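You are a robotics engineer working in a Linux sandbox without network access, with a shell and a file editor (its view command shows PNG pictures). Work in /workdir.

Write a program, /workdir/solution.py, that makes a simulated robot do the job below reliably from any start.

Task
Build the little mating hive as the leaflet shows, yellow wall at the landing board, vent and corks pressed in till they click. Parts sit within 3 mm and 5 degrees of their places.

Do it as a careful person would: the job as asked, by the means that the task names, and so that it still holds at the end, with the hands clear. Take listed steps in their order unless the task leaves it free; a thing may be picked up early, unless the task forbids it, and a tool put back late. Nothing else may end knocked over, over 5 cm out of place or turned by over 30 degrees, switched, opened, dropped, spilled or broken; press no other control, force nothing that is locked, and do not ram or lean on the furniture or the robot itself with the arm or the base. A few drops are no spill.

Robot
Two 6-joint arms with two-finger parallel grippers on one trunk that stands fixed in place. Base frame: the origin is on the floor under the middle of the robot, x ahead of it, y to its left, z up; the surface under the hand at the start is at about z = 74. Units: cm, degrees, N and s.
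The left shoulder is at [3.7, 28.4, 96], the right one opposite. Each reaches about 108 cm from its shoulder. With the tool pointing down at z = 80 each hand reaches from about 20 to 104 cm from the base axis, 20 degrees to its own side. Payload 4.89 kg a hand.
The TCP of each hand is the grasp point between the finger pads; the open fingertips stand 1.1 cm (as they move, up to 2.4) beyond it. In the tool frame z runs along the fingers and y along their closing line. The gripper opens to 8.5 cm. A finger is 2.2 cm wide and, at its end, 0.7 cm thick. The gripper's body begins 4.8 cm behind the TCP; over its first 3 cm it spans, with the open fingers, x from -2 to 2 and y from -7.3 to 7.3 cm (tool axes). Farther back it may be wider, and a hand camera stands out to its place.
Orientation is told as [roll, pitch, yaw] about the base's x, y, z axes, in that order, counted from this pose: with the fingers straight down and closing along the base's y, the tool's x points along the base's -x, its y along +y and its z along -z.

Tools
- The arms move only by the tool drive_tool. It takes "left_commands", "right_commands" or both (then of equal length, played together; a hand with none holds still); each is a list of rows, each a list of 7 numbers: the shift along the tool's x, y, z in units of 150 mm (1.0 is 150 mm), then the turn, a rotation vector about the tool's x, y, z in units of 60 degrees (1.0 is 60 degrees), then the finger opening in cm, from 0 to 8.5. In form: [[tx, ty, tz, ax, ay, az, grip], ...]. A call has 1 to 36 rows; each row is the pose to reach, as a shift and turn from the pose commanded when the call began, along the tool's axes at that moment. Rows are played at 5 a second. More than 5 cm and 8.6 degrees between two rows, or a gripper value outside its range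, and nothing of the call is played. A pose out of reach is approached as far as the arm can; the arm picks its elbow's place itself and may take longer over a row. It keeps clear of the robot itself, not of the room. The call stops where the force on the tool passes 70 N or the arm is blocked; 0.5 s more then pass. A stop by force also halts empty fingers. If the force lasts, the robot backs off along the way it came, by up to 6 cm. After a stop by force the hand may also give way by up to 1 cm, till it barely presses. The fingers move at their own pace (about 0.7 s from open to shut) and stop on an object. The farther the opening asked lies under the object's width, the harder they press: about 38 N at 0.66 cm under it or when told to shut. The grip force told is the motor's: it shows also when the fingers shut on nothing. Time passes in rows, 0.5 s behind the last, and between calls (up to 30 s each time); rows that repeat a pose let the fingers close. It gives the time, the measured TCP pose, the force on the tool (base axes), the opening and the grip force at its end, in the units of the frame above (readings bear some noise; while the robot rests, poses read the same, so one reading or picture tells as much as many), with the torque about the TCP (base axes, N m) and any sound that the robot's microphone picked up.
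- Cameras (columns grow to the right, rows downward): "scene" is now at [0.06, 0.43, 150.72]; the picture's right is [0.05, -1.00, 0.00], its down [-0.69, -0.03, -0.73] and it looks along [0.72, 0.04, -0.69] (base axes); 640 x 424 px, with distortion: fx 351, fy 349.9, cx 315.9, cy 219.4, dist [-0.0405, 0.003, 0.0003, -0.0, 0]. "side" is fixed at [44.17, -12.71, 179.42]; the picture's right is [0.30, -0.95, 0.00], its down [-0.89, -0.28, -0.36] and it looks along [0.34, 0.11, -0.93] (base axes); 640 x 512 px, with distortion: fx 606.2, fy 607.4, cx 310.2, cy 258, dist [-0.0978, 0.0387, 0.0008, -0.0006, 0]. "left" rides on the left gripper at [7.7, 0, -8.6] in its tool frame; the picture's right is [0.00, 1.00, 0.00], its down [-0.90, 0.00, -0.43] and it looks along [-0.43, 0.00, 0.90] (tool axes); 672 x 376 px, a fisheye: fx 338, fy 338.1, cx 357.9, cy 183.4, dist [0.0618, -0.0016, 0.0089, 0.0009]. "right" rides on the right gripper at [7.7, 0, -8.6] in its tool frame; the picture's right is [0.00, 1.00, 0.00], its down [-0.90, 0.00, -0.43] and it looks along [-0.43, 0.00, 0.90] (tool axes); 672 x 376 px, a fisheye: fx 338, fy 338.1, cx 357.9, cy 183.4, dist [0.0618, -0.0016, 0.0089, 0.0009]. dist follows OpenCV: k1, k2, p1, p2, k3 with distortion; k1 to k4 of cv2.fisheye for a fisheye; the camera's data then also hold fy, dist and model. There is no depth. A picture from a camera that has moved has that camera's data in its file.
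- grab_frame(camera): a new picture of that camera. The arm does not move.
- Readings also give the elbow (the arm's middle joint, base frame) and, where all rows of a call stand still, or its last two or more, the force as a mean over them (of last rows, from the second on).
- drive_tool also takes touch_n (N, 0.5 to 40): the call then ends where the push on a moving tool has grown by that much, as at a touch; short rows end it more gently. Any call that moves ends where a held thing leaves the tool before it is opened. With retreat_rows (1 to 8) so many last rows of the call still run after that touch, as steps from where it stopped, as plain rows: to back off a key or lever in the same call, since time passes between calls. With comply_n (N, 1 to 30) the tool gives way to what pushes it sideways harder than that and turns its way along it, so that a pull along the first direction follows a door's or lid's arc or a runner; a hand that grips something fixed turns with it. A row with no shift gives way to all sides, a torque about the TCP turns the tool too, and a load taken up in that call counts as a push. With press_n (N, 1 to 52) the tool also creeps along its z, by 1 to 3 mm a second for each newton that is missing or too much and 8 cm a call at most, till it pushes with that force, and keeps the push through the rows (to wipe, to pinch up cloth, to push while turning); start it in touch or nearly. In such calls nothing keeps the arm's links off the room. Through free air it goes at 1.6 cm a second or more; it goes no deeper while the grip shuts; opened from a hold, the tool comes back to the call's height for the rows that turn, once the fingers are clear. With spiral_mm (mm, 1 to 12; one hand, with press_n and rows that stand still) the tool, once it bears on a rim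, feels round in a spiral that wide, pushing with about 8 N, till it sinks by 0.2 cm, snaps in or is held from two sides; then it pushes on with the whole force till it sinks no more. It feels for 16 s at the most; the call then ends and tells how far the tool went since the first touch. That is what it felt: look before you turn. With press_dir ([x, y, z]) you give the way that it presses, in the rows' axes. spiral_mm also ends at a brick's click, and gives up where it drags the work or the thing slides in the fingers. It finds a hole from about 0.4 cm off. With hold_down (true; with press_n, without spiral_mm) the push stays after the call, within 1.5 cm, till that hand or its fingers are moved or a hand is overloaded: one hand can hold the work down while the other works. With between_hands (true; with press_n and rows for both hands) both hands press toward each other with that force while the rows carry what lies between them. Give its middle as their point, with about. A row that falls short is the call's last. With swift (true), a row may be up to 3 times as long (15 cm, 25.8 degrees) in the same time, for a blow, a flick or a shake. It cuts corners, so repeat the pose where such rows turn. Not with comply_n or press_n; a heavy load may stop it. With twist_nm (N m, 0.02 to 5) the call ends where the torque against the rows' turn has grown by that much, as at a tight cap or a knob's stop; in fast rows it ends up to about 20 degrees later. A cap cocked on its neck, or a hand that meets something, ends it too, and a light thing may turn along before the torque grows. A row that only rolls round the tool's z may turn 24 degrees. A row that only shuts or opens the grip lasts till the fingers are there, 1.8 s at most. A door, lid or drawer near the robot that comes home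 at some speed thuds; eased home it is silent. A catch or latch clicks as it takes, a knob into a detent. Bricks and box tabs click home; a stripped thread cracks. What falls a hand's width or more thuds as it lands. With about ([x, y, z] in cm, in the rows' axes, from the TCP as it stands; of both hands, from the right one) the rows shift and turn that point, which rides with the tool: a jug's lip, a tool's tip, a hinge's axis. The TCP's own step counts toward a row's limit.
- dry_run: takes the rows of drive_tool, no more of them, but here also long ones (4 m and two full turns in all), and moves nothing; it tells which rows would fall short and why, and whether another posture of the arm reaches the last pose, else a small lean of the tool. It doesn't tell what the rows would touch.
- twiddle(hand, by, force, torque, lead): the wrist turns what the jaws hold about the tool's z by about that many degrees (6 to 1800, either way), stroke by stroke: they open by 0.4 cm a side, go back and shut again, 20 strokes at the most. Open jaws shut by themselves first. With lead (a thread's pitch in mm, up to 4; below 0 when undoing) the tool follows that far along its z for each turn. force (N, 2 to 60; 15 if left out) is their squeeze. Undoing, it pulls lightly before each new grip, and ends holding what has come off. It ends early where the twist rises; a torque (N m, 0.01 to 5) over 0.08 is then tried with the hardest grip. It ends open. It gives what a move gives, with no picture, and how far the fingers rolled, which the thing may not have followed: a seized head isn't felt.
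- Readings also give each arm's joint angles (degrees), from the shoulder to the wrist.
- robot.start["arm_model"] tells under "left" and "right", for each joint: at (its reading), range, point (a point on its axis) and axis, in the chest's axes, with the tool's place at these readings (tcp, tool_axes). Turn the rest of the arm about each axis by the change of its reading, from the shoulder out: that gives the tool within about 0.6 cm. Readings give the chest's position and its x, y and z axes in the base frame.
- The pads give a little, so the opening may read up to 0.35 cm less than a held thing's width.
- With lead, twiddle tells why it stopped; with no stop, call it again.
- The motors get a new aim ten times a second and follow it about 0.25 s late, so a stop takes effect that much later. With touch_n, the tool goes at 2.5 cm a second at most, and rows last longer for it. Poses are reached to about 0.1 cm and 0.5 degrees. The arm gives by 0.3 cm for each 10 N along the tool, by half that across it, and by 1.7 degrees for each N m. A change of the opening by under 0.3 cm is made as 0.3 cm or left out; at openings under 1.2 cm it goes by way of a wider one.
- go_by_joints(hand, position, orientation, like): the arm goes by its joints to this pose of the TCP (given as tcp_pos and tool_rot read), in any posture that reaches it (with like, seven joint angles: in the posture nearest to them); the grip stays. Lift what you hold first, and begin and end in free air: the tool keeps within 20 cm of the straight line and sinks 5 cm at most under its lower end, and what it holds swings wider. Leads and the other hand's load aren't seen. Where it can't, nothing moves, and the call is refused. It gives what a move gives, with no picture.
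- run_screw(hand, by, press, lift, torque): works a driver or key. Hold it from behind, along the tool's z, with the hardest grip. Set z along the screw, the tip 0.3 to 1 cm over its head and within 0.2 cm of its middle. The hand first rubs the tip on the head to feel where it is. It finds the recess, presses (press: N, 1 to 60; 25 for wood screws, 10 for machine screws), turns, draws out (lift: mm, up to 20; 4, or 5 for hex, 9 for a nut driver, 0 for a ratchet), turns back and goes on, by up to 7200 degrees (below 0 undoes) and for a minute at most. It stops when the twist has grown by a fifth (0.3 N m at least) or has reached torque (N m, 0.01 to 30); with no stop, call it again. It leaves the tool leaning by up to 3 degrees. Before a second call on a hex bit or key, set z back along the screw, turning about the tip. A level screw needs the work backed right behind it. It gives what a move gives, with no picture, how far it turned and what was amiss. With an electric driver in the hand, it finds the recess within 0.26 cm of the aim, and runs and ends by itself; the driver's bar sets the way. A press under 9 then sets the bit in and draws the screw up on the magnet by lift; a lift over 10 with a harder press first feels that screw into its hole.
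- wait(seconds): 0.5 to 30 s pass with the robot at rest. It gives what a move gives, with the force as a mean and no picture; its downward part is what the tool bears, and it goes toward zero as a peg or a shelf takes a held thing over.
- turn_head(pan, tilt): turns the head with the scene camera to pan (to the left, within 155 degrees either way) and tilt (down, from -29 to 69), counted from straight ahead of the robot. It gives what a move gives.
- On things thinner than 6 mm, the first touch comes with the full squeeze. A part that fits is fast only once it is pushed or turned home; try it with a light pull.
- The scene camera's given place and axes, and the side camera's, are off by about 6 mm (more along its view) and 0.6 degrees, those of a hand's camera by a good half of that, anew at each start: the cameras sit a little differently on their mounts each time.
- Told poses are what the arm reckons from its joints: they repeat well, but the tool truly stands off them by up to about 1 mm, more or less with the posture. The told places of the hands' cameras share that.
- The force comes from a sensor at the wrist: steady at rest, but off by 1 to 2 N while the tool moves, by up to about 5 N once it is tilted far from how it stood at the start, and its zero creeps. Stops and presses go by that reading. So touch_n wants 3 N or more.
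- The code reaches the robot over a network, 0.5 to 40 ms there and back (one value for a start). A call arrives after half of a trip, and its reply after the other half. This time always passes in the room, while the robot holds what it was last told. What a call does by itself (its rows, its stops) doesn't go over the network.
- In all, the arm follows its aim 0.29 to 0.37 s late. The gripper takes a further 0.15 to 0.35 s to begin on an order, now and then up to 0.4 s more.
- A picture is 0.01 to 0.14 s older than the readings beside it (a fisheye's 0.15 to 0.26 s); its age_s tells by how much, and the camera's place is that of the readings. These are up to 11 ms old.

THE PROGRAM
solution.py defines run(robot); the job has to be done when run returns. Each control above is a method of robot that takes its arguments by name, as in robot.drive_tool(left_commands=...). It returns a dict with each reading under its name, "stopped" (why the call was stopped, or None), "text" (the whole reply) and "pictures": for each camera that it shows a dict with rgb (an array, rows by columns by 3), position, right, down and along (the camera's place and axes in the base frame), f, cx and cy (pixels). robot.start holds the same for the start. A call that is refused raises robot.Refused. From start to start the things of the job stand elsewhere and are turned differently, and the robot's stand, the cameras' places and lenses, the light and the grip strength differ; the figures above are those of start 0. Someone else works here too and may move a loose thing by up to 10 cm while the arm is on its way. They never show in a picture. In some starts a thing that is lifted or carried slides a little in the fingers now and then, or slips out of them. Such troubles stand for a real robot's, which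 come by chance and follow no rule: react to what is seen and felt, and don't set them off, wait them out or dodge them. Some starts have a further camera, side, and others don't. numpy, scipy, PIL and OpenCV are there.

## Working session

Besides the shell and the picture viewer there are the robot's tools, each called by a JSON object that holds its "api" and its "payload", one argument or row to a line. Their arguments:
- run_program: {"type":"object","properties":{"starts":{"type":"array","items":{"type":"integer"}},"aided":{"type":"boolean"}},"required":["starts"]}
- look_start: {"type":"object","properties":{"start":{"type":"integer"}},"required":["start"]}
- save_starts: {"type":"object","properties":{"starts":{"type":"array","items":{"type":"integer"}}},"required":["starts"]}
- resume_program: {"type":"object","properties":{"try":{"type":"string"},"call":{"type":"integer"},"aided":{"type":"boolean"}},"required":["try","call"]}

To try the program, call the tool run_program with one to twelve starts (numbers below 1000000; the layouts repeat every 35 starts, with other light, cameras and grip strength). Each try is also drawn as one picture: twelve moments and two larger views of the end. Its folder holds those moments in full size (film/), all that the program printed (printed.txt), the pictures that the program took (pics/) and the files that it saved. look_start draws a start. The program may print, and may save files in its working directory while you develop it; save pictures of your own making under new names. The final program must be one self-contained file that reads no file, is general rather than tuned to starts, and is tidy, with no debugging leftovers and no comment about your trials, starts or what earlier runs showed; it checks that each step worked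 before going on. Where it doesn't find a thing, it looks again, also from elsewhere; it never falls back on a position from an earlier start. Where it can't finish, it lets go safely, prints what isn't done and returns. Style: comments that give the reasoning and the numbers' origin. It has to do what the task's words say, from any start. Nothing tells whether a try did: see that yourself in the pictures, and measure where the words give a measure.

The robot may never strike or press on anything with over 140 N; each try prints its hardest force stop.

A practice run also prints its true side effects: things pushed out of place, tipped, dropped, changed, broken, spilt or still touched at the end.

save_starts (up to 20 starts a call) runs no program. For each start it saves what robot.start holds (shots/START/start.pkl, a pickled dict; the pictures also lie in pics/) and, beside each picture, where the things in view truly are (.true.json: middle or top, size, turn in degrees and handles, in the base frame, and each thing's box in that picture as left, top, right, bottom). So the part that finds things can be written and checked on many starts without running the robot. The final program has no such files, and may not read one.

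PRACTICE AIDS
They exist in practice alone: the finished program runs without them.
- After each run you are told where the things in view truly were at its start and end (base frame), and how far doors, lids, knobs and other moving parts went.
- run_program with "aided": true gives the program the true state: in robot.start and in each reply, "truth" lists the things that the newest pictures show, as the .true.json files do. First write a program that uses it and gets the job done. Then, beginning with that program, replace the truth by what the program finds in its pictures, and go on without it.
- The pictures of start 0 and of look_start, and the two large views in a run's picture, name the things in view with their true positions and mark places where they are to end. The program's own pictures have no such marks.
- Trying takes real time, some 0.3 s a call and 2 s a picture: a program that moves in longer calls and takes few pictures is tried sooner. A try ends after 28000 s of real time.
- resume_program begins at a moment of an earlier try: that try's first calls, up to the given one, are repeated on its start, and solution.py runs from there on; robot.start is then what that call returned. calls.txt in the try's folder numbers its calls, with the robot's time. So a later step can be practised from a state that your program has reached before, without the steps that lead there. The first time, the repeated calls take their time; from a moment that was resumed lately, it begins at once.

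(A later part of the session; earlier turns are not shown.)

```bash
cd /workdir && cat src/50_finding.py && sed -n 1,80p src/55_space.py
```

```text
# ---------------------------------------------------------------- finding things

def pads(arm, gap):
    """The open pads as a part: those of their edges that stand out clearly in the arm's own camera."""
    inner, tip = gap / 2 - 0.045, fingertip(gap) + 0.055
    shape = Shape(mirrored(-1.1, 1.1, inner, inner + 0.69, tip - 3.85, tip, xs=(1,)), spacing=0.15)
    (x, y, z), way = shape.edges[:, 0].T, abs(shape.edges[:, 1]).argmax(1)
    inside = abs(y) < inner + 0.1
    shape.edges = shape.edges[(way == 2) & (z < tip - 0.45) & ((x < 0) == inside)
                              | (way == 0) & (abs(x) < 0.6) & (z > tip - 0.1) & inside
                              | (way == 1) & (x > 0) & (z < tip - 1) & ~inside]
    return Part('pads', np.eye(4), shape, arm)


def slants(image, blur):
    """The direction of the colour change at each pixel as cosine and sine of twice its angle.

    Their length levels off at 1 for clear edges, so that no single strong edge outweighs the rest.
    """
    across, down = (cv2.Sobel(image, cv2.CV_32F, *order, scale=1 / 8) for order in ((1, 0), (0, 1)))
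    parts = cv2.GaussianBlur(np.dstack([dot(across, across) - dot(down, down), 2 * dot(across, down)]), (0, 0), blur)
    return parts / (norm(parts) + 100)[..., None]


def contrasts(view, directions, poses, edges):
    """For each pose of a body, at how many of its edge samples the colour changes right across the edge."""
    relative = inverse(view.camera()) @ poses
    place = edges[:, 0] @ relative[:, :3, :3].transpose(0, 2, 1) + relative[:, None, :3, 3]
    pixel = view.pixels(place)
    tangent = unit(view.pixels(place + 0.01 * edges[:, 1] @ relative[:, :3, :3].transpose(0, 2, 1)) - pixel)
    seen = sample(directions, pixel)
    return -np.sum(seen[..., 0] * (tangent[..., 0] ** 2 - tangent[..., 1] ** 2) + seen[..., 1] * 2 * tangent.prod(-1), 1)


def locate(views, part, spread, scenery, tries=4000):
    """Like fit, for one part that may be farther off than its edges lie apart: tries many poses first."""
    poses = screws(np.random.default_rng(0).uniform(-1, 1, (max(1, tries), 6)) @ spread.T)
    scores = np.zeros(len(poses))
    for view in views:
        edges, _ = visible_edges(view, part, scenery(view, part))
        if len(edges):
            stride = 1 + len(edges) * len(views) // 200
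            scores += stride * contrasts(view, slants(view.image, 1.5), part.seen_from(view) @ poses, edges[::stride])
    start, results = part.pose, []
    for pose in [np.eye(4), *poses[np.argsort(-scores)[:min(4, tries)]]]:
        part.pose = start @ pose
        fit(views, {part: spread}, scenery, means=[start])
        results.append((part.support, part.hits, part.pose))
    part.support, part.hits, part.pose = max(results, key=lambda result: result[0] * result[1])


def find_mount(arm, views):
    """Finds how the camera sits on its mount from where its own fingers show.

    The fingers stand still in all pictures, so the mean picture shows them against a blur.
    """
    fingers, steps = pads(arm, views[0].gap), np.arange(-1.1, 1.11, 0.1)
    shifts = np.array(list(itertools.product(steps, repeat=3)))
    poses = shifted(np.tile(views[0].tools[arm], (len(shifts), 1, 1)), -shifts @ views[0].told[:3, :3].T)
    arm.mount = np.zeros(6)
    scores = contrasts(views[0], slants(np.mean([view.image for view in views], 0), 1.0), poses, fingers.shape.edges)
    # A pad has several parallel edges, so the fit starts from a number of good shifts that lie apart.
    results = []
    for _ in range(10):
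        start = shifts[scores.argmax()]
        scores[norm(shifts - start) < 0.25] = -np.inf
        arm.mount = np.r_[start, 0, 0, 0]
        fit(views, {fingers: EXACT}, lambda view, part: joined([]), [arm], reaches=(3, 2, 1.5, 1.5))
        results.append((fingers.support, arm.mount))
    fingers.support, arm.mount = max(results, key=lambda result: result[0])
    return fingers


# Ranges of log(red / green) and log(green / blue), both counted from the table's, and of brightness.
COLOURS = {
    'table': ((-0.08, 0.2), (-0.1, 0.2), (40, 145)), 'pale': ((-0.5, -0.07), (-0.5, 0.1), (110, 255)),
    'yellow': ((-0.45, 0.05), (0.18, 2.0), (90, 255)), 'green': ((-1.3, -0.5), (-0.25, 0.4), (30, 255)),
    'blue': ((-1.2, -0.35), (-1.2, -0.5), (30, 255)),
}
PAINT = {'yellow wall': 'yellow', 'excluder': 'green', 'vent': 'blue'}      # all other parts are pale on top
CELL = 0.3                                  # a chart's cell


def hues(image):
    return -np.diff(np.log(image + 8), axis=-1)


def find_cast(views):
    """The table's hue in a camera: it is the brown that fills most of a picture from above."""
    pixels = np.vstack([view.image[::4, ::4].reshape(-1, 3) for view in views])
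    brown = ((hues(pixels) > 0.15) & (hues(pixels) < 0.7)).all(1) & (pixels.mean(1) < 140)
    return np.median(hues(pixels[brown]), 0)


def likeness(image, colour, cast):
    """1 where a pixel has the colour, fading to 0 just outside its ranges."""
    values = *np.moveaxis(hues(image) - cast, -1, 0), image.mean(-1)
    beyond = [np.maximum(low - value, value - high) / soft
              for value, (low, high), soft in zip(values, COLOURS[colour], (0.06, 0.15, 30))]
    return np.clip(1 - np.max(beyond, 0), 0, 1)


class Chart:
    """What some views show on level planes.  What truly lies in a plane shows alike in all of them."""

    def __init__(self, views, low, high, covers):
        self.views = views
        self.cells = np.stack(np.meshgrid(*(np.arange(a, b, CELL) for a, b in zip(low, high))), -1)
        self.depth_maps = [view.depth_map(covers(view)) for view in views]
        self.layers = {}

    def projections(self, height):
        """Each view's picture laid onto the plane, with a weight that prefers near, steep views."""
        points = np.dstack([self.cells, np.full(self.cells.shape[:2], height)])
        for view, depth_map in zip(self.views, self.depth_maps):
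            pixels, sight = view.project(points), view.camera()[:3, 3] - points
            clear = view.inside(pixels) & (sample(depth_map, pixels, cv2.INTER_NEAREST) > norm(sight) - 0.4)
            weight = clear * np.clip(unit(sight)[..., 2] * 25 / norm(sight), 0, 1) ** 2
            yield view, sample(cv2.GaussianBlur(view.image, (0, 0), 0.8), pixels), weight.astype(np.float32)

    def layer(self, height, colour):
        """Edge directions (two channels) and the colour's likeness in one plane."""
        key = round(height, 1), colour
        if key not in self.layers:
            total, weights = 0, 0.02
            for view, image, weight in self.projections(height):
                total = total + np.dstack([slants(image, 0.6), likeness(image, colour, view.arm.cast)]) * weight[..., None]
                weights = weights + weight
            self.layers[key] = np.ascontiguousarray(np.moveaxis(total, -1, 0) / weights, np.float32)
        return self.layers[key]

    def candidates(self, shape, colour, rest):
        """Scores and poses at which a shape's upper faces fit, best first.  rest is its pose at x = y = yaw = 0."""
        place = carry(rest, shape.edges[:, 0])
        along, one, other = (shape.edges[:, k] @ rest[:3, :3].T for k in (1, 2, 3))
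        upper = np.nonzero((np.maximum(one[:, 2], other[:, 2]) > 0.9)
                           & ~hidden(np.array([0, 0, 1e3]), place + 0.07 * (one + other), solids(rest, shape.opaque)))[0]
        upper = upper[np.unique(np.linspace(0, len(upper) - 1, 70).astype(int))]
        place, along, outward = place[upper], along[upper], (one + other)[upper]
        radius, place[:, 2] = norm(place[:, :2]).max(), place[:, 2].round(1)
        border = int((radius + 2) / CELL) + 2
        layers = {z: np.pad(self.layer(z, tint), ((0, 0), (border, border), (border, border)))
                  for z, tint in [(z, colour) for z in np.unique(place[:, 2])] + [(TABLE, 'table')]}
        rows, columns = self.cells.shape[:2]

        def window(point, channel):
            column, row = np.round(point[:2] / CELL).astype(int) + border
            return layers[point[2].round(1)][channel, row:row + rows, column:column + columns]

        # Much looks like a small part; the true one has the table round it.
        ring = [carry(frame(z=TABLE, yaw=angle), [radius + 1.5, 0, 0]) for angle in range(0, 360, 20)]
        apart = 0.3 + 0.7 * np.mean([window(point, 2) for point in ring], 0) if radius < 4 else 1
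        found = []
        # Neighbouring yaws move the part's far end by two cells; a round part needs one yaw.
        yaws = 1 if shape.round and rest[2, 2] > 0.9 else max(72, int(np.pi * radius / CELL))
        for yaw in np.linspace(0, 360, yaws, endpoint=False):
            turn = frame(yaw=yaw)
            edge, tint = np.zeros((2, rows, columns), np.float32)
            for point, way, out in zip(carry(turn, place), carry(turn, along), carry(turn, outward)):
                cv2.scaleAdd(window(point, 0), way[1] ** 2 - way[0] ** 2, edge, edge)
                cv2.scaleAdd(window(point, 1), -2 * way[0] * way[1], edge, edge)
                tint += window(point - out * [0.25, 0.25, 0], 2)
            score = apart * edge * tint / len(place) ** 2
            peaks = np.argwhere((score == cv2.dilate(score, np.ones((5, 5)))) & (score > 0.4 * score.max()) & (score > 0.03))
            found += [(score[row, column], *self.cells[row, column], yaw) for row, column in peaks]
        tried = []
        for score, x, y, yaw in sorted(found, reverse=True)[:3000]:
            if all(np.hypot(x - a, y - b) > 1.5 or abs(wrap(yaw - c)) > 25 for a, b, c in tried):
                tried.append((x, y, yaw))
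                yield score, frame(x, y, 0, yaw) @ rest


def products(first, second):
    """The six numbers of the symmetric product of two vectors, scaled so that dot products of them are true."""
    return (first[..., [0, 1, 2, 0, 0, 1]] * second[..., [0, 1, 2, 1, 2, 2]]
            + second[..., [0, 1, 2, 0, 0, 1]] * first[..., [0, 1, 2, 1, 2, 2]]) * np.float32([0.5] * 3 + [0.5 ** 0.5] * 3)


def along_line(points, ways):
    """Frames at some points whose x axes run along the given ways."""
    side = unit(np.cross(ways, [0.36, 0.48, 0.8]))
    poses = np.tile(np.eye(4), (len(points), 1, 1))
    poses[:, :3] = np.stack([ways, side, np.cross(ways, side), points], -1)
    return poses


class Space:
    """The edges that some views show in a block of space over the table.

    An edge through a point has to run along the picture's edge in every view.  So each cell sums a quadratic
    form over the views, which tells for any direction how well an edge that runs that way would fit.
    """

    def __init__(self, bench, views, low, high, colour):
        # The tallest that a fallen part gets is a frame standing on the hive.
        self.low = np.array([*low, TABLE + 0.1])
        cells = np.stack(np.meshgrid(*(np.arange(a, b, CELL, dtype=np.float32) for a, b in zip(self.low, [*high, TABLE + 21])),
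                                     indexing='ij'), -1)
        points = cells.reshape(len(cells), -1, 3)
        known, middle = bench.standing(core=True), [*(low + high) / 2, TABLE]
        total, weights = np.zeros((*points.shape[:2], 7), np.float32), 0.8
        for view in views:
            rays = view.rays(np.dstack(np.indices(view.image.shape[:2])[::-1]))
            right, down = unit(np.gradient(rays, axis=1)), unit(np.gradient(rays, axis=0))
            # The blur keeps an edge from falling between the cells.
            slant = slants(view.image, max(0.8, 0.35 * CELL * view.picture['f'] / norm(middle - view.camera()[:3, 3])))
            forms = -slant[..., :1] * (products(right, right) - products(down, down)) - 2 * slant[..., 1:] * products(right, down)
            pixels, distance = view.project(points), norm(points - view.camera()[:3, 3])
            depth = sample(view.depth_map(joined([bench.covers(view), known])), pixels, cv2.INTER_NEAREST)
            weight = np.float32(view.inside(pixels) & (depth > distance - 0.6))
            layers = np.dstack([forms, likeness(view.image, colour, view.arm.cast)]).astype(np.float32)
            total += np.dstack([sample(layers[..., :4], pixels), sample(layers[..., 4:], pixels)]) * weight[..., None]
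            weights = weights + weight
        self.field = (total / weights[..., None]).reshape(*cells.shape[:3], 7)
        self.field[[0, -1]] = self.field[:, [0, -1]] = self.field[:, :, [0, -1]] = 0
        for row in joined([known, bench.foreign]):
            half = row[3:6] @ abs(row[6:].reshape(3, 3)) + CELL
            block = tuple(slice(a, b) for a, b in zip(self.index(row[:3] - half), np.add(self.index(row[:3] + half), 1)))
            self.field[block][(abs((cells[block] - row[:3]) @ row[6:].reshape(3, 3).T) < row[3:6] + 0.2).all(-1)] = 0

    def index(self, points):
        cells = np.clip(((points - self.low) / CELL).round().astype(int), 0, np.array(self.field.shape[:3]) - 1)
        return tuple(np.moveaxis(cells, -1, 0))

    def scores(self, poses, edges):
        """How well a body's edge samples fit, for each of its poses."""
        turned = poses[:, :3, :3].transpose(0, 2, 1).astype(np.float32)
        ways = edges[:, 1].astype(np.float32) @ turned
        found = self.field[self.index(edges[:, 0] @ turned + poses[:, None, :3, 3])]
        return np.mean(dot(found[..., :6], products(ways, ways)) * (0.3 + found[..., 6]), 1)

    def lines(self, count):
        """Frames that lie along the clearest straight edges."""
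        strength = norm(self.field[..., :6]) * (0.3 + self.field[..., 6])
        best = np.unravel_index(np.argpartition(-strength.ravel(), 20000)[:20000], strength.shape)
        forms = (self.field[best][:, :6] / ([1] * 3 + [2 ** 0.5] * 3))[:, [[0, 3, 4], [3, 1, 5], [4, 5, 2]]]
        lines = along_line(self.low + CELL * np.transpose(best), np.linalg.eigh(forms)[1][..., 2])
        scores = self.scores(lines, np.array([[[x, 0, 0], [1, 0, 0]] for x in np.linspace(-0.9, 0.9, 7)]))
        for _ in range(count):
            line = lines[scores.argmax()]
            offsets = carry(inverse(line), lines[:, :3, 3])
            scores[(norm(offsets[:, 1:]) < 0.6) & (abs(offsets[:, 0]) < 6)] = -1
            yield line

    def candidates(self, shape):
        """Poses at which a shape fits, best first: each of its edges is laid along each line and rolled about it."""
        random = np.random.default_rng(0)
        sharp = shape.edges[dot(shape.edges[:, 2], shape.edges[:, 3]) < 0.5]
        few, many = (random.permutation(sharp)[:count] for count in (50, 150))
        anchors = inverse(along_line(many[:, 0], many[:, 1] * random.choice([-1, 1], (len(many), 1))))
```

```bash
cd /workdir && cat src/80_job.py && sed -n 105,200p src/30_arm.py
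```

```text
# ---------------------------------------------------------------- the job

# Where the hand cameras look from (x, y, tool yaw, tilt): first over the whole table from 42 cm up,
# then from the sides, which shows the gaps between the tall parts and how the cameras are turned.
OUTLOOKS = {'left': [(56, 22, 0, 0), (70, 22, 0, 12), (70, 52, 0, 12), (56, 52, 0, 0)],
            'right': [(56, -8, 0, 0), (70, -8, 0, 12), (70, -38, 0, 12), (56, -38, 0, 0)]}
SIDE_LOOKS = {'left': [(80, 45, -70, 5), (78, 22, -50, 10), (78, 30, 50, 10)],
              'right': [(80, -42, 70, 5), (78, -20, 50, 10), (78, -30, -50, 10)]}
TILES = np.array(list(itertools.product((70, 95), range(-50, 71, 30))))     # the search goes over the table piece by piece
GUIDES = {'gate': ['yellow wall'], 'excluder': ['yellow wall', 'white wall'], 'frame': ['yellow wall', 'white wall']}
SAG = 3.0                                   # how far a part may slide down the pads before it is out of them
SMALL = 'vent', 'cork', 'gate', 'feeder'    # these could bounce or roll off the table, so they are carried low and slowly
SNAP_FITS = 'vent', 'cork'
DRAG_FORCE = 8                              # several times any flat part's weight, so that the pads' friction wins
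SNAP_FORCE = 50                             # push fits take up to 45 N
SNAP_ROWS = 20                              # the push takes 12 rows to build up, and is then kept for a while
# The steps by which an end that bears is slid across its slot: as wide as the slots' play, to 3 mm either way.
PROBES = 0.1 * np.diff([0, 1, -1, -2, 0, 2, 3, 1, -1, -3, -1, 1, 0])


class Builder:
    def __init__(self, robot):
        self.robot = robot
        self.heard = []                     # the sounds since the last step was finished
        self.arms = {side: Arm(robot, side, self.heard) for side in SIDES}
        self.bench = Bench()
        self.hive, self.sited, self.built = None, False, 0
        self.astray = []                    # parts that are not where they were thought to be
        self.passed = set()                 # parts that cannot be found or stood up for now

    # ------------------------------------------------------------ moving about

    def held(self, arm):
        return next((part for part in self.bench.parts if part.arm is arm), None)

    def other(self, arm):
        return self.arms['left' if arm.side == 'right' else 'right']

    def obstacles(self, arm):
        """All that an arm has to keep clear of, with the other hand and its load."""
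        other = self.other(arm)
        return joined([self.bench.obstacles(), arm_solids(other.side, other.aim, other.gap),
                       *(moved(other.aim, part.solids()) for part in self.bench.parts if part.arm is other)])

    def way(self, arm, goal, gap):
        load = self.held(arm)
        return route(arm.side, arm.aim, goal, gap, load.solids() if load else joined([]), self.obstacles(arm), SAG if load else 0)

    def travel(self, arm, goal, opening=None):
        gap = max(arm.gap, opening or 0)
        for _ in range(4):                  # the fingers open only where they have room
            if gap > arm.gap + 0.3 and clearance(arm_solids(arm.side, arm.aim, gap), self.bench.obstacles()) < 0.5:
                arm.rise(2.5)
        for _ in range(4):
            if (rows := self.way(arm, goal, gap)) is not None:
                return arm.sweep(rows or [goal], opening)
            # A tilted hand may first have to get out from under something.
            back = arm.aim @ frame(z=-3)
            if arm.holding or spare_reach(arm.side, back) < 0 or clearance(arm_solids(arm.side, back, arm.gap), self.obstacles(arm)) < 0.3:
                break
            arm.sweep([back])
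        raise Trouble('no free way for the %s arm' % arm.side)

    def bring_over(self, arm, goal):
        """Carries the held part to over a pose: where the reach allows, so high that a part which slid is still clear."""
        part = self.held(arm)
        if part.name in SMALL and (rows := skim(arm.side, arm.aim, goal, arm.gap, part.solids(), self.obstacles(arm))):
            arm.sweep(rows)
        self.travel(arm, next((pose for height in (SAG - 0.5, SAG / 2)
                               if spare_reach(arm.side, pose := raised(goal, height)) > 0.5), goal))

    def park(self, arm):
        if norm(between(arm.aim, PARKED[arm.side])) > 1:
            self.travel(arm, PARKED[arm.side])

    def use(self, side):
        """Gives the table to one arm."""
        self.park(self.other(self.arms[side]))
        return self.arms[side]

    # ------------------------------------------------------------ looking

    def look(self, arm):
        return View(arm, self.robot.grab_frame(camera=arm.side)['pictures'][arm.side], self.arms.values())

    def watch(self, arm):
        """Brings the other hand's camera beside the held part, as the holding hand sees a wall only edge on.

        Gives the arms that can now take a picture of the part, the holding one first.
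        """
        part, other, sign = self.held(arm), self.other(arm), 1 if arm.side == 'left' else -1
        pose, middle = arm.aim @ part.pose, carry(arm.aim, part.middle())
        outward = unit(middle[:2] - SHOULDER[:2] * [1, sign])
        swept = joined([arm_solids(arm.side, raised(arm.aim, height), arm.gap) for height in (5, 0, -7, -14)])
        spots = []
        for yaw, distance in itertools.product(range(-120, 121, 15), (30, 36, 42)):
            eye = carry(frame(*middle, yaw), distance * np.array([-0.88, 0, 0.47]))
            spot = tool(*eye, yaw, 30) @ frame(*-EYE)
            # The spot has to lie well to one side of the holding arm, and out of that hand's way up and down.
            if (sign * (eye - middle)[:2] @ [outward[1], -outward[0]] > 18 and spare_reach(other.side, spot) > 1
                    and clearance(arm_solids(other.side, spot, 8.5), swept, 5) > 4):
                face_on = min(0.65, abs(pose[:3, 1] @ unit(eye - middle)))
                spots.append((distance / 100 + abs(yaw - 40 * sign) / 300 - face_on, spot))
        for _, spot in sorted(spots, key=lambda option: option[0])[:5]:
            if self.way(other, spot, 8.5) is not None:
                try:
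                    self.travel(other, spot, 8.5)
                    return [arm, other]
                except Trouble:             # the robot holds an arm back where it would meet the other one's forearm
                    if other.stopped:
                        raise
                    self.park(other)
        return [arm]

    def look_from(self, outlooks):
        views = []
        for side, spots in outlooks.items():
            for x, y, yaw, tilt in spots:
                arm, pose = self.use(side), tool(x, y, TABLE + 42, yaw, tilt) @ frame(*-EYE)
                if spare_reach(side, pose) > 0 and self.way(arm, pose, 8.5) is not None:
                    self.travel(arm, pose, 8.5)
                    views.append(self.look(arm))
        return views

    def look_round(self, point):
        """Views of one place from several sides, by the arm that stands nearer to it."""
        side = 'left' if point[1] > 0 else 'right'
        # With a tilt of 5 degrees the camera looks at what lies 24 cm ahead of it.
        spots = [(*carry(frame(*point, yaw=yaw), [-ahead, 0, 0])[:2], yaw, 5)
                 for yaw, ahead in ((0, 30), (-45, 20), (45, 20), (0, 10))]
        return self.look_from({side: spots})

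    def look_close(self, part):
        """Views of a part from near by and from up to four sides where it shows, as far apart as the reach allows."""
        views, yaws, point = [], [], part.middle()
        outline, others = carry(part.pose, part.shape.edges[:, 0]), self.bench.standing([part], core=True)
        for side in sorted(SIDES, key=lambda side: norm(point - SHOULDER * [1, 1 if side == 'left' else -1, 1])):
            for yaw, distance in itertools.product((0, 90, -90, 170, 45, -45, 135, -135), (24, 32)):
                # The camera looks down at 55 degrees, with the point 10 degrees off its axis, clear of the fingers.
                spot = tool(*carry(frame(*point, yaw), distance * np.array([-0.57, 0, 0.82])), yaw, 20) @ frame(*-EYE)
                if (len(views) < 4 and all(abs(wrap(yaw - other)) > 40 for other in yaws) and spare_reach(side, spot) > 0.5
                        and clearance(arm_solids(side, spot, 8.5), self.bench.obstacles()) > 2 and spot[2, 3] > point[2] + 9
                        and hidden(carry(spot, EYE), outline, others).mean() < 0.75
                        and self.way(self.use(side), spot, 8.5) is not None):
                    self.travel(self.arms[side], spot, 8.5)
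                    views.append(self.look(self.arms[side]))
                    yaws.append(yaw)
            if len(views) > 2:
                break
        return views

    def survey(self):
        self.bench = Bench()
        views, fingers = self.look_from(OUTLOOKS), []
        for arm in self.arms.values():
            own = [view for view in views if view.arm is arm]
            if not own:
                raise Trouble('the %s arm cannot look over the table' % arm.side)
            arm.cast = find_cast(own)
            fingers.append(find_mount(arm, own))
        self.bench.take_stock(views, fingers)
        views += self.look_from(SIDE_LOOKS)
        self.bench.adjust(views, fingers)
        if self.bench.missing():
            self.bench.take_stock(views, fingers)
        if self.bench.missing():
            raise Trouble('not found: ' + ', '.join(self.bench.missing()))
        self.hive = self.bench.named('floor')[0]
        TRACE('surveyed', self)

    def sight(self, views, part, spread=None):
        """Corrects a standing part's pose by pictures.  False if it doesn't show there; then the pose stays.

        A wide search finds some edges anywhere, so it has to find more of them than a fit on the spot.
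        """
        before = part.pose
        self.bench.follow(views, part, spread)
        TRACE('sight', self, views, part, before)
        seen = part.support > (0.3 if norm(part.middle() - carry(before, part.shape.middle)) < 0.3 else 0.42)
        part.pose = part.pose if seen else before
        return seen

    def confirm(self, views, part):
        if not self.sight(views, part):
            self.astray.append(part)
            raise Trouble('the %s is not where it should be' % part.name)

    def look_at_hive(self, arms, covered):
        """Measures the hive with the first arm's camera, unless the roof covers it, and makes the second picture agree."""
        views = [self.look(arm) for arm in arms]
        if views[covered:]:
            self.confirm([views[covered]], self.hive)
            fit(views[1:], {self.hive: EXACT}, self.bench.scenery, views[1:])
            TRACE('agree', self, [view.mount for view in views[1:]], self.hive.support)
        return views

    def guesses(self, part, views, middle, reach, *more):
        """Where a lost part may be within reach of a point, or at its old place, at its seat or on the way into that."""
        seats = [self.hive.pose @ seat for name, seat in STEPS[self.built:][:1] if name == part.name]
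        # A part that is cocked in its slots has one corner on an entry and the other about 1 cm lower.
        cock = np.degrees(0.5 / part.shape.high[0])
        cocked = [raised(seat, self.hive.pose[2, 3] + entry - 0.5 - seat[2, 3]) @ frame(pitch=pitch)
                  for seat in seats for entry in ENTRIES[part.name] for pitch in (-cock, cock)]
        area = np.maximum(middle - reach, AREA[0]), np.minimum(middle + reach, AREA[1])
        return self.bench.guesses(part, views, area, [part.home, *seats, *more], cocked)

    def inspect(self, part, guess, views):
        """A guess as it shows from near by.  Only a large part that stands upright is sure from afar."""
        if guess.support > SURE and not guess.fallen() and not part.shape.round:
            return guess
        self.bench.parts.append(guess)
        try:
            close = self.look_close(guess)
        finally:
            self.bench.parts.remove(guess)
        TRACE('close', self, close, part, guess, views)
        if close:
            self.bench.align(close, guess)
        return self.guesses(part, close if len(close) > 2 else close + views, guess.middle()[:2], part.shape.radius + 3, guess.pose)[0]

    def search(self, part):
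        """Looks for a part that was moved or has fallen: round its last place, then all over the table.  True if found."""
        point, views, found, known = part.middle()[:2], [], [], part in self.bench.parts
        if known:
            self.bench.parts.remove(part)
        near = [other for other in self.bench.parts if norm(other.middle()[:2] - point) < 20]
        # A part that no hand has moved is rather hidden by a fallen one than gone.
        for wide in (False,) if known and any(other.fallen() for other in near) else (False, True):
            views += self.look_from(OUTLOOKS) if wide else self.look_round(point)
            TRACE('views', self, views, part, _TRUTH[0])
            for other in self.bench.parts if wide else near:
                self.sight(views, other)
            guesses = [guess for middle in (TILES if wide else [point]) for guess in self.guesses(part, views, middle, 22)]
            fresh = distinct(found + ranked(guesses), 3.0)
            for guess in [guess for guess in fresh if guess not in found and guess.support > 0.3][:4 if wide else 2]:
                TRACE('guess', self, guess)
                if all(other.support < SURE for other in found):
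                    found.append(self.inspect(part, guess, views))
                    TRACE('guess', self, found[-1])
            best = max((guess for guess in found if guess.support > 0.4), key=Part.merit, default=None)
            if best and best.support > SURE:
                break
        if best or known:
            self.bench.parts.append(part)
        if best:
            part.pose, part.support = best.pose, best.support
            self.astray.remove(part)
            self.check_on([other for other in self.bench.parts if other is not part
                           and (other in near or norm(other.middle() - part.middle()) < 15)], views)
        return bool(best)

    def check_on(self, parts, views):
        """Notes those parts as astray that should show well in some views and don't."""
        for part in parts:
            if not self.sight(views, part) and part.hits > 60 * part.support and part not in self.astray:
                self.astray.append(part)

    def recheck(self):
        """After a trouble of unknown cause: looks whether everything still stands where it stood."""
        views = self.look_from(OUTLOOKS)
        self.check_on(self.bench.parts, views)
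        if not self.astray:
            self.bench.map_table(self.bench.chart(views))

    # ------------------------------------------------------------ taking a part
< truncated lines 268-498 >
... self.hive.pose @ seat
        skew = np.degrees((slides[0][0] - slides[-1][0]) / 11.4)
        return self.hive.pose @ shifted(seat, [*np.mean(slides, 0), 0]) @ frame(yaw=skew)

    def off_seat(self, part, seat):
        """How far a part is from a seat, as a share of the allowed 5 degrees and 3 mm (with 0.5 mm for the measure's error)."""
        errors = [between(self.hive.pose @ seat @ turn, part.pose) for turn in turns(part.name)]
        return min(max(norm(error[:3]) / 0.35, norm(error[3:5 if part.shape.round else 6]) / 5) for error in errors)

    def check_seat(self, views, part, seat):
        """Measures a part that was let go at its seat, where it may also have caught too high.  True if it sits well."""
        # The posts hide a wall's ends, but they also hold them in place.
        along, part.pose = 0.02 if part.name.endswith('wall') else 0.4, self.hive.pose @ seat
        seen = self.sight(views, part, doubt(along, 0.15, 0.03, 0.3, 0.3, 1))
        seen |= self.bench.reconsider(views, part, raised(self.hive.pose @ seat, 0.6), doubt(along, 0.15, 0.6, 0.3, 2, 1), 1.15)
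        return seen and self.off_seat(part, seat) <= 1

    def bring(self, part, seat):
        """Takes a part for its seat.  If no arm reaches both, the part or else the hive is moved first."""
        target, hover = target_for(part.name, seat, self.hive), hover_for(part.name, seat)

        def onward(place):
            return any(plans(Part(part.name, place), target, hover, self.bench.obstacles([part])))

        self.clear_way(part, target, hover)
        plan = self.plan(part, target, hover)
        if not plan:
            if not takings(part, self.bench.obstacles([part])) and (way_out := righting(self.bench, part)):
                self.pinch(part, way_out)
            elif part.pose[2, 3] < TABLE + 0.2 and part.name not in BROAD:
                self.shift(part, filter(onward, spare_places(self.bench, part)[:200:4]))
            else:
                self.site_floor()
            target = target_for(part.name, seat, self.hive)
            self.clear_way(part, target, hover)
            plan = self.plan(part, target, hover)
        if not plan:
            raise Trouble('no grip reaches both the %s and its place' % part.name)
        return self.take(part, plan), plan, raised(target @ plan.turn, hover)

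    def insert(self, part, seat):
        arm, plan, over = self.bring(part, seat)
        hover = hover_for(part.name, seat)
        for _ in range(3):
            self.bring_over(arm, over @ inverse(part.pose))
            lookers = self.watch(arm)
            views = self.look_at_hive(lookers, part.name == 'roof')
            self.check_hold(views, part)
            place = self.seat_pose(views, part.name, seat) @ plan.turn
            # Pads that stand over the gate's face would hold it off the wall, so it leans out and its foot finds the wall.
            lean = inverse(plan.turn) @ frame(y=0.05, roll=3) @ plan.turn if part.name == 'gate' else np.eye(4)
            goal = place @ lean @ inverse(part.pose)
            arm.line_up(raised(goal, hover))
            if (self.press_in(arm, goal) if part.name in SNAP_FITS else
                    self.feel_in(arm, place, [entry - seat[2, 3] for entry in ENTRIES[part.name]], plan.drop, lean)):
                break
            arm.rise(goal[2, 3] + hover - arm.aim[2, 3])
        else:
            raise Trouble('the %s does not go in' % part.name)
        self.let_go(arm, place)
        views = self.look_at_hive(lookers, part.name == 'roof')
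        if part.name in SNAP_FITS and self.clicked():
            part.pose = self.hive.pose @ seat
        elif not self.check_seat(views, part, seat @ plan.turn):
            self.astray.append(part)
            raise Trouble('the %s does not show in its place' % part.name)

    def build_in(self):
        """Does the leaflet's next step."""
        name, seat = STEPS[self.built]
        part = self.bench.nearest(name, self.hive.pose @ seat, self.astray)
        if not part:
            raise Trouble('the %s is lost, or lies where no hand gets hold of it' % name)
        if not self.sited:
            self.site_floor()
        if self.off_seat(part, seat) > 1:
            self.insert(part, seat)
        TRACE('off seat', self, self.off_seat(part, seat))
        if name in SNAP_FITS and not self.clicked() and not self.press_on(part):
            raise Trouble('the %s does not click' % name)
        self.bench.parts.remove(part)
        self.hive.shape = self.hive.shape.plus(part.shape, seat)
        self.built += 1
        self.heard.clear()

    # ------------------------------------------------------------ after a trouble

    def empty_hands(self):
        """Puts down what a hand still holds: where it came from if it lies in the fingers as it did there, else on the table."""
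        for arm in self.arms.values():
            part = self.held(arm)
            if part and arm.holding:
                home = part.home @ inverse(part.pose)
                if (not isinstance(part.grip, Pinch) and spare_reach(arm.side, raised(home, 5)) > 0
                        and hand_room(arm.side, home, part.grip.release, self.bench.obstacles(), 6) > 0.06):
                    part.grip = Grip(inverse(part.pose), part.grip.width, part.grip.opening, part.grip.release, 0)
                    try:
                        self.put(arm, part.home)
                    except Trouble as trouble:
                        print(trouble)
            if part and part.arm and arm.holding:
                self.set_down(arm)
            elif part and part.arm:
                part.arm, part.pose = None, arm.pose @ part.pose
                self.bench.parts.remove(part)
                self.astray.append(part)

    def drag(self, part, side, opening, poses):
        """Slides a flat part along under the fingertips."""
        arm = self.use(side)
        TRACE('drag', self, side, poses[0][:3, 3], poses[-1][:3, 3])
        self.travel(arm, raised(poses[0], 4), opening)
        self.lower(arm, poses[0])
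        part.pose = shifted(part.pose, poses[-1][:3, 3] - poses[0][:3, 3])
        self.astray.append(part)
        for first in range(0, len(poses), 25):
            rows = [raised(pose, arm.aim[2, 3] - pose[2, 3]) for pose in poses[first:first + 25]]
            arm.play([arm.aim] * 4 + rows + rows[-1:] * 2, press_n=DRAG_FORCE)
        arm.rise(5)

    def make_way(self, part):
        """Moves what keeps a flat part from being slid to the table's edge, the light things rather than the hive."""
        trial = copy.copy(self.bench)
        for names in ((), ('crown board',), ('floor',), BROAD):
            loose = self.bench.named(*MOVABLE, *names)
            trial.parts = [other for other in self.bench.parts if other not in loose]
            if way := dragging(trial, part):
                lane = joined(solids(shifted(part.pose, (pose - way[2][0])[:3, 3]), part.shape.boxes) for pose in way[2])
                for other in loose:
                    if clearance(other.solids(), lane) < 2.5:
                        self.sited &= other is not self.hive
                        self.shift(other, spare_places(self.bench, other, lane)[:200:4])
                        return True
        return False

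    def right(self, part):
        """One move toward getting a fallen part back on its foot, out of a tight place first.  False if there is none."""
        name, seat = STEPS[self.built]
        # What is only cocked on the way into its seat is taken as usual and goes in anew.
        if (part.name == name and lean_of(part.pose) < 20 and norm((self.hive.pose @ seat - part.pose)[:2, 3]) < 1
                and self.plan(part, target_for(name, seat, self.hive), hover_for(name, seat))):
            self.insert(part, seat)
            return True
        plan = righting(self.bench, part)
        in_open = clearance(part.solids(), self.bench.standing([part])) > 0.5
        way = not plan and in_open and dragging(self.bench, part)
        plan = plan or not way and righting(self.bench, part, anyhow=True)
        if plan:
            self.pinch(part, plan)
        elif way := way or dragging(self.bench, part):
            self.drag(part, *way)
        return bool(plan or way) or self.make_way(part)

    def recover(self):
        """Frees the hands, finds out how things stand and stands up what has fallen.

        A part that is hidden or hemmed in is passed over, and tried again whenever another one has been moved.
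        """
        self.empty_hands()
        if self.passed.issuperset(self.astray):
            self.recheck()
        self.passed = set()
        for _ in range(14):
            astray = [part for part in self.astray if part not in self.passed]
            fallen = [part for part in self.bench.parts if part.fallen() and part not in self.passed]
            if not astray and not fallen:
                break
            part = astray[0] if astray else max(fallen, key=lambda part: part.middle()[2])
            if not (self.search(part) if astray else self.right(part)):
                self.passed.add(part)
            elif not astray:
                self.passed.clear()
        if astray or fallen or self.hive in self.passed:
            raise Trouble('things are still out of order')

    def persist(self, step):
        """Does a step, and after a trouble tries again."""
        for attempt in range(10):
            try:
                if attempt and self.hive:
                    self.recover()
                return step()
            except FAULTS as trouble:
                print(trouble)
                TRACE('TROUBLE', self, trouble)
        raise Trouble('gave up')

    def clear_off(self, arm):
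        """Leaves a hand empty and out of the way.  What it still holds is lowered till it touches, and let go there."""
        if (part := self.held(arm)) and arm.holding:
            self.lower(arm, part.shape.on_table(arm.aim @ part.pose) @ inverse(part.pose))
            self.let_go(arm, arm.pose @ part.pose)
        self.park(arm)

    def build(self):
        self.persist(self.survey)
        self.persist(self.site_floor)
        while self.built < len(STEPS):
            TRACE('step', self, self.built, STEPS[self.built][0])
            self.persist(self.build_in)


def run(robot):
    builder = Builder(robot)
    for task in (builder.build, builder.empty_hands, *(functools.partial(builder.clear_off, arm) for arm in builder.arms.values())):
        try:
            task()
        except FAULTS as trouble:
            print(trouble)
    if builder.built < len(STEPS):
        print('Not built in:', ', '.join(name for name, _ in STEPS[builder.built:]))

class Trouble(Exception):
    """A step did not go as it should."""


FAULTS = Trouble, LookupError, ValueError, cv2.error        # a picture that shows nothing to fit is a trouble, too


class Arm:
    """One arm: keeps the pose it was told to take, as the rows of a call count from there."""

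    def __init__(self, robot, side, heard):
        self.robot, self.side, self.heard = robot, side, heard
        self.holding = 0.0                  # the width of what the fingers hold
        self.note(robot.start)
        self.aim = self.pose
        self.opening = min(8.5, self.gap)
        self.mount = np.zeros(6)            # how the camera sits off its told place
        self.cast = None                    # the table's hue in this camera

    def note(self, reply):
        roll, pitch, yaw = reply[self.side + '_tool_rot']
        self.pose = frame(*reply[self.side + '_tcp_pos'], yaw, pitch, roll) @ DOWN
        self.force = np.array(reply.get(self.side + '_mean force', reply[self.side + '_contact_force']), float)
        self.torque = np.array(reply[self.side + '_wrist_torque'], float)
        self.gap = reply[self.side + '_finger_gap']
        self.stopped = reply['stopped']
        self.heard.extend(re.findall(r'\w+', ' '.join(re.findall(r'heard: (.*)', reply['text']))))

    def play(self, poses, opening=None, **options):
        """Runs through the poses.  True if nothing stopped the arm on the way."""
        if opening is not None:
            self.opening = float(np.clip(opening, 0, 8.5))
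        while poses:
            rows = []
            for pose in poses[:36]:
                rows.append(between(self.aim, pose))
                if norm(rows[-1][3:]) > 130:                    # a rotation vector wraps at 180
                    break
            commands = [[*map(float, row[:3] / 15), *map(float, row[3:] / 60), self.opening] for row in rows]
            try:
                self.note(self.robot.drive_tool(**{self.side + '_commands': commands}, **options))
            except self.robot.Refused as refusal:
                raise Trouble('a move of the %s arm was refused: %s' % (self.side, refusal)) from refusal
            ended = self.stopped or 'press_n' in options
            self.aim, poses = (self.pose, []) if ended else (poses[len(rows) - 1], poses[len(rows):])
            if self.holding and (self.gap < self.holding - 0.35 or 'left the tool' in (self.stopped or '')):
                self.holding = 0.0
                raise Trouble('the part slipped out of the %s hand' % self.side)
        return not self.stopped

    def move(self, pose, opening=None, step=4.5, rest=1, **options):
        return self.play(line(self.side, self.aim, pose, step) + [pose] * rest, opening, **options)

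    def recount(self):
        """In free air the arm stands within 0.1 cm and 0.5 degrees of its aim.  If not, a stop or a press has shifted the aim."""
        error = between(self.aim, self.pose)
        lost = norm(error[:3]) > 0.13 or norm(error[3:]) > 0.6
        if lost:
            self.aim = self.pose
        return lost

    def sweep(self, poses, opening=None):
        """A move through free air, which nothing should stop.  It ends at rest, so that a picture can follow."""
        goal = poses[-1]
        for _ in range(3):
            if not self.play(poses + [goal] * 4, opening):
                break
            self.recount()
            if norm(between(goal, self.aim)[:3]) < 0.7:
                return
            poses = line(self.side, self.aim, goal, 2.0)
        raise Trouble('the %s arm did not arrive: %s' % (self.side, self.stopped))

    def rise(self, height):
        self.sweep(line(self.side, self.aim, raised(self.aim, height), 2.0))

    def line_up(self, pose):
        """A short, exact move in free air."""
        for _ in range(2):
            if not self.move(pose, step=2.0, rest=2) or not self.recount():
                break

    def grasp(self, width):
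        """Shuts the fingers.  True if they stop at that width; the pads give by up to 0.35 cm."""
        self.play([self.aim], 0)
        self.holding = self.gap if -0.4 < self.gap - width < 0.25 else 0.0
        return self.holding > 0

    def release(self, opening):
        self.holding = 0.0
        self.play([self.aim], opening)
```

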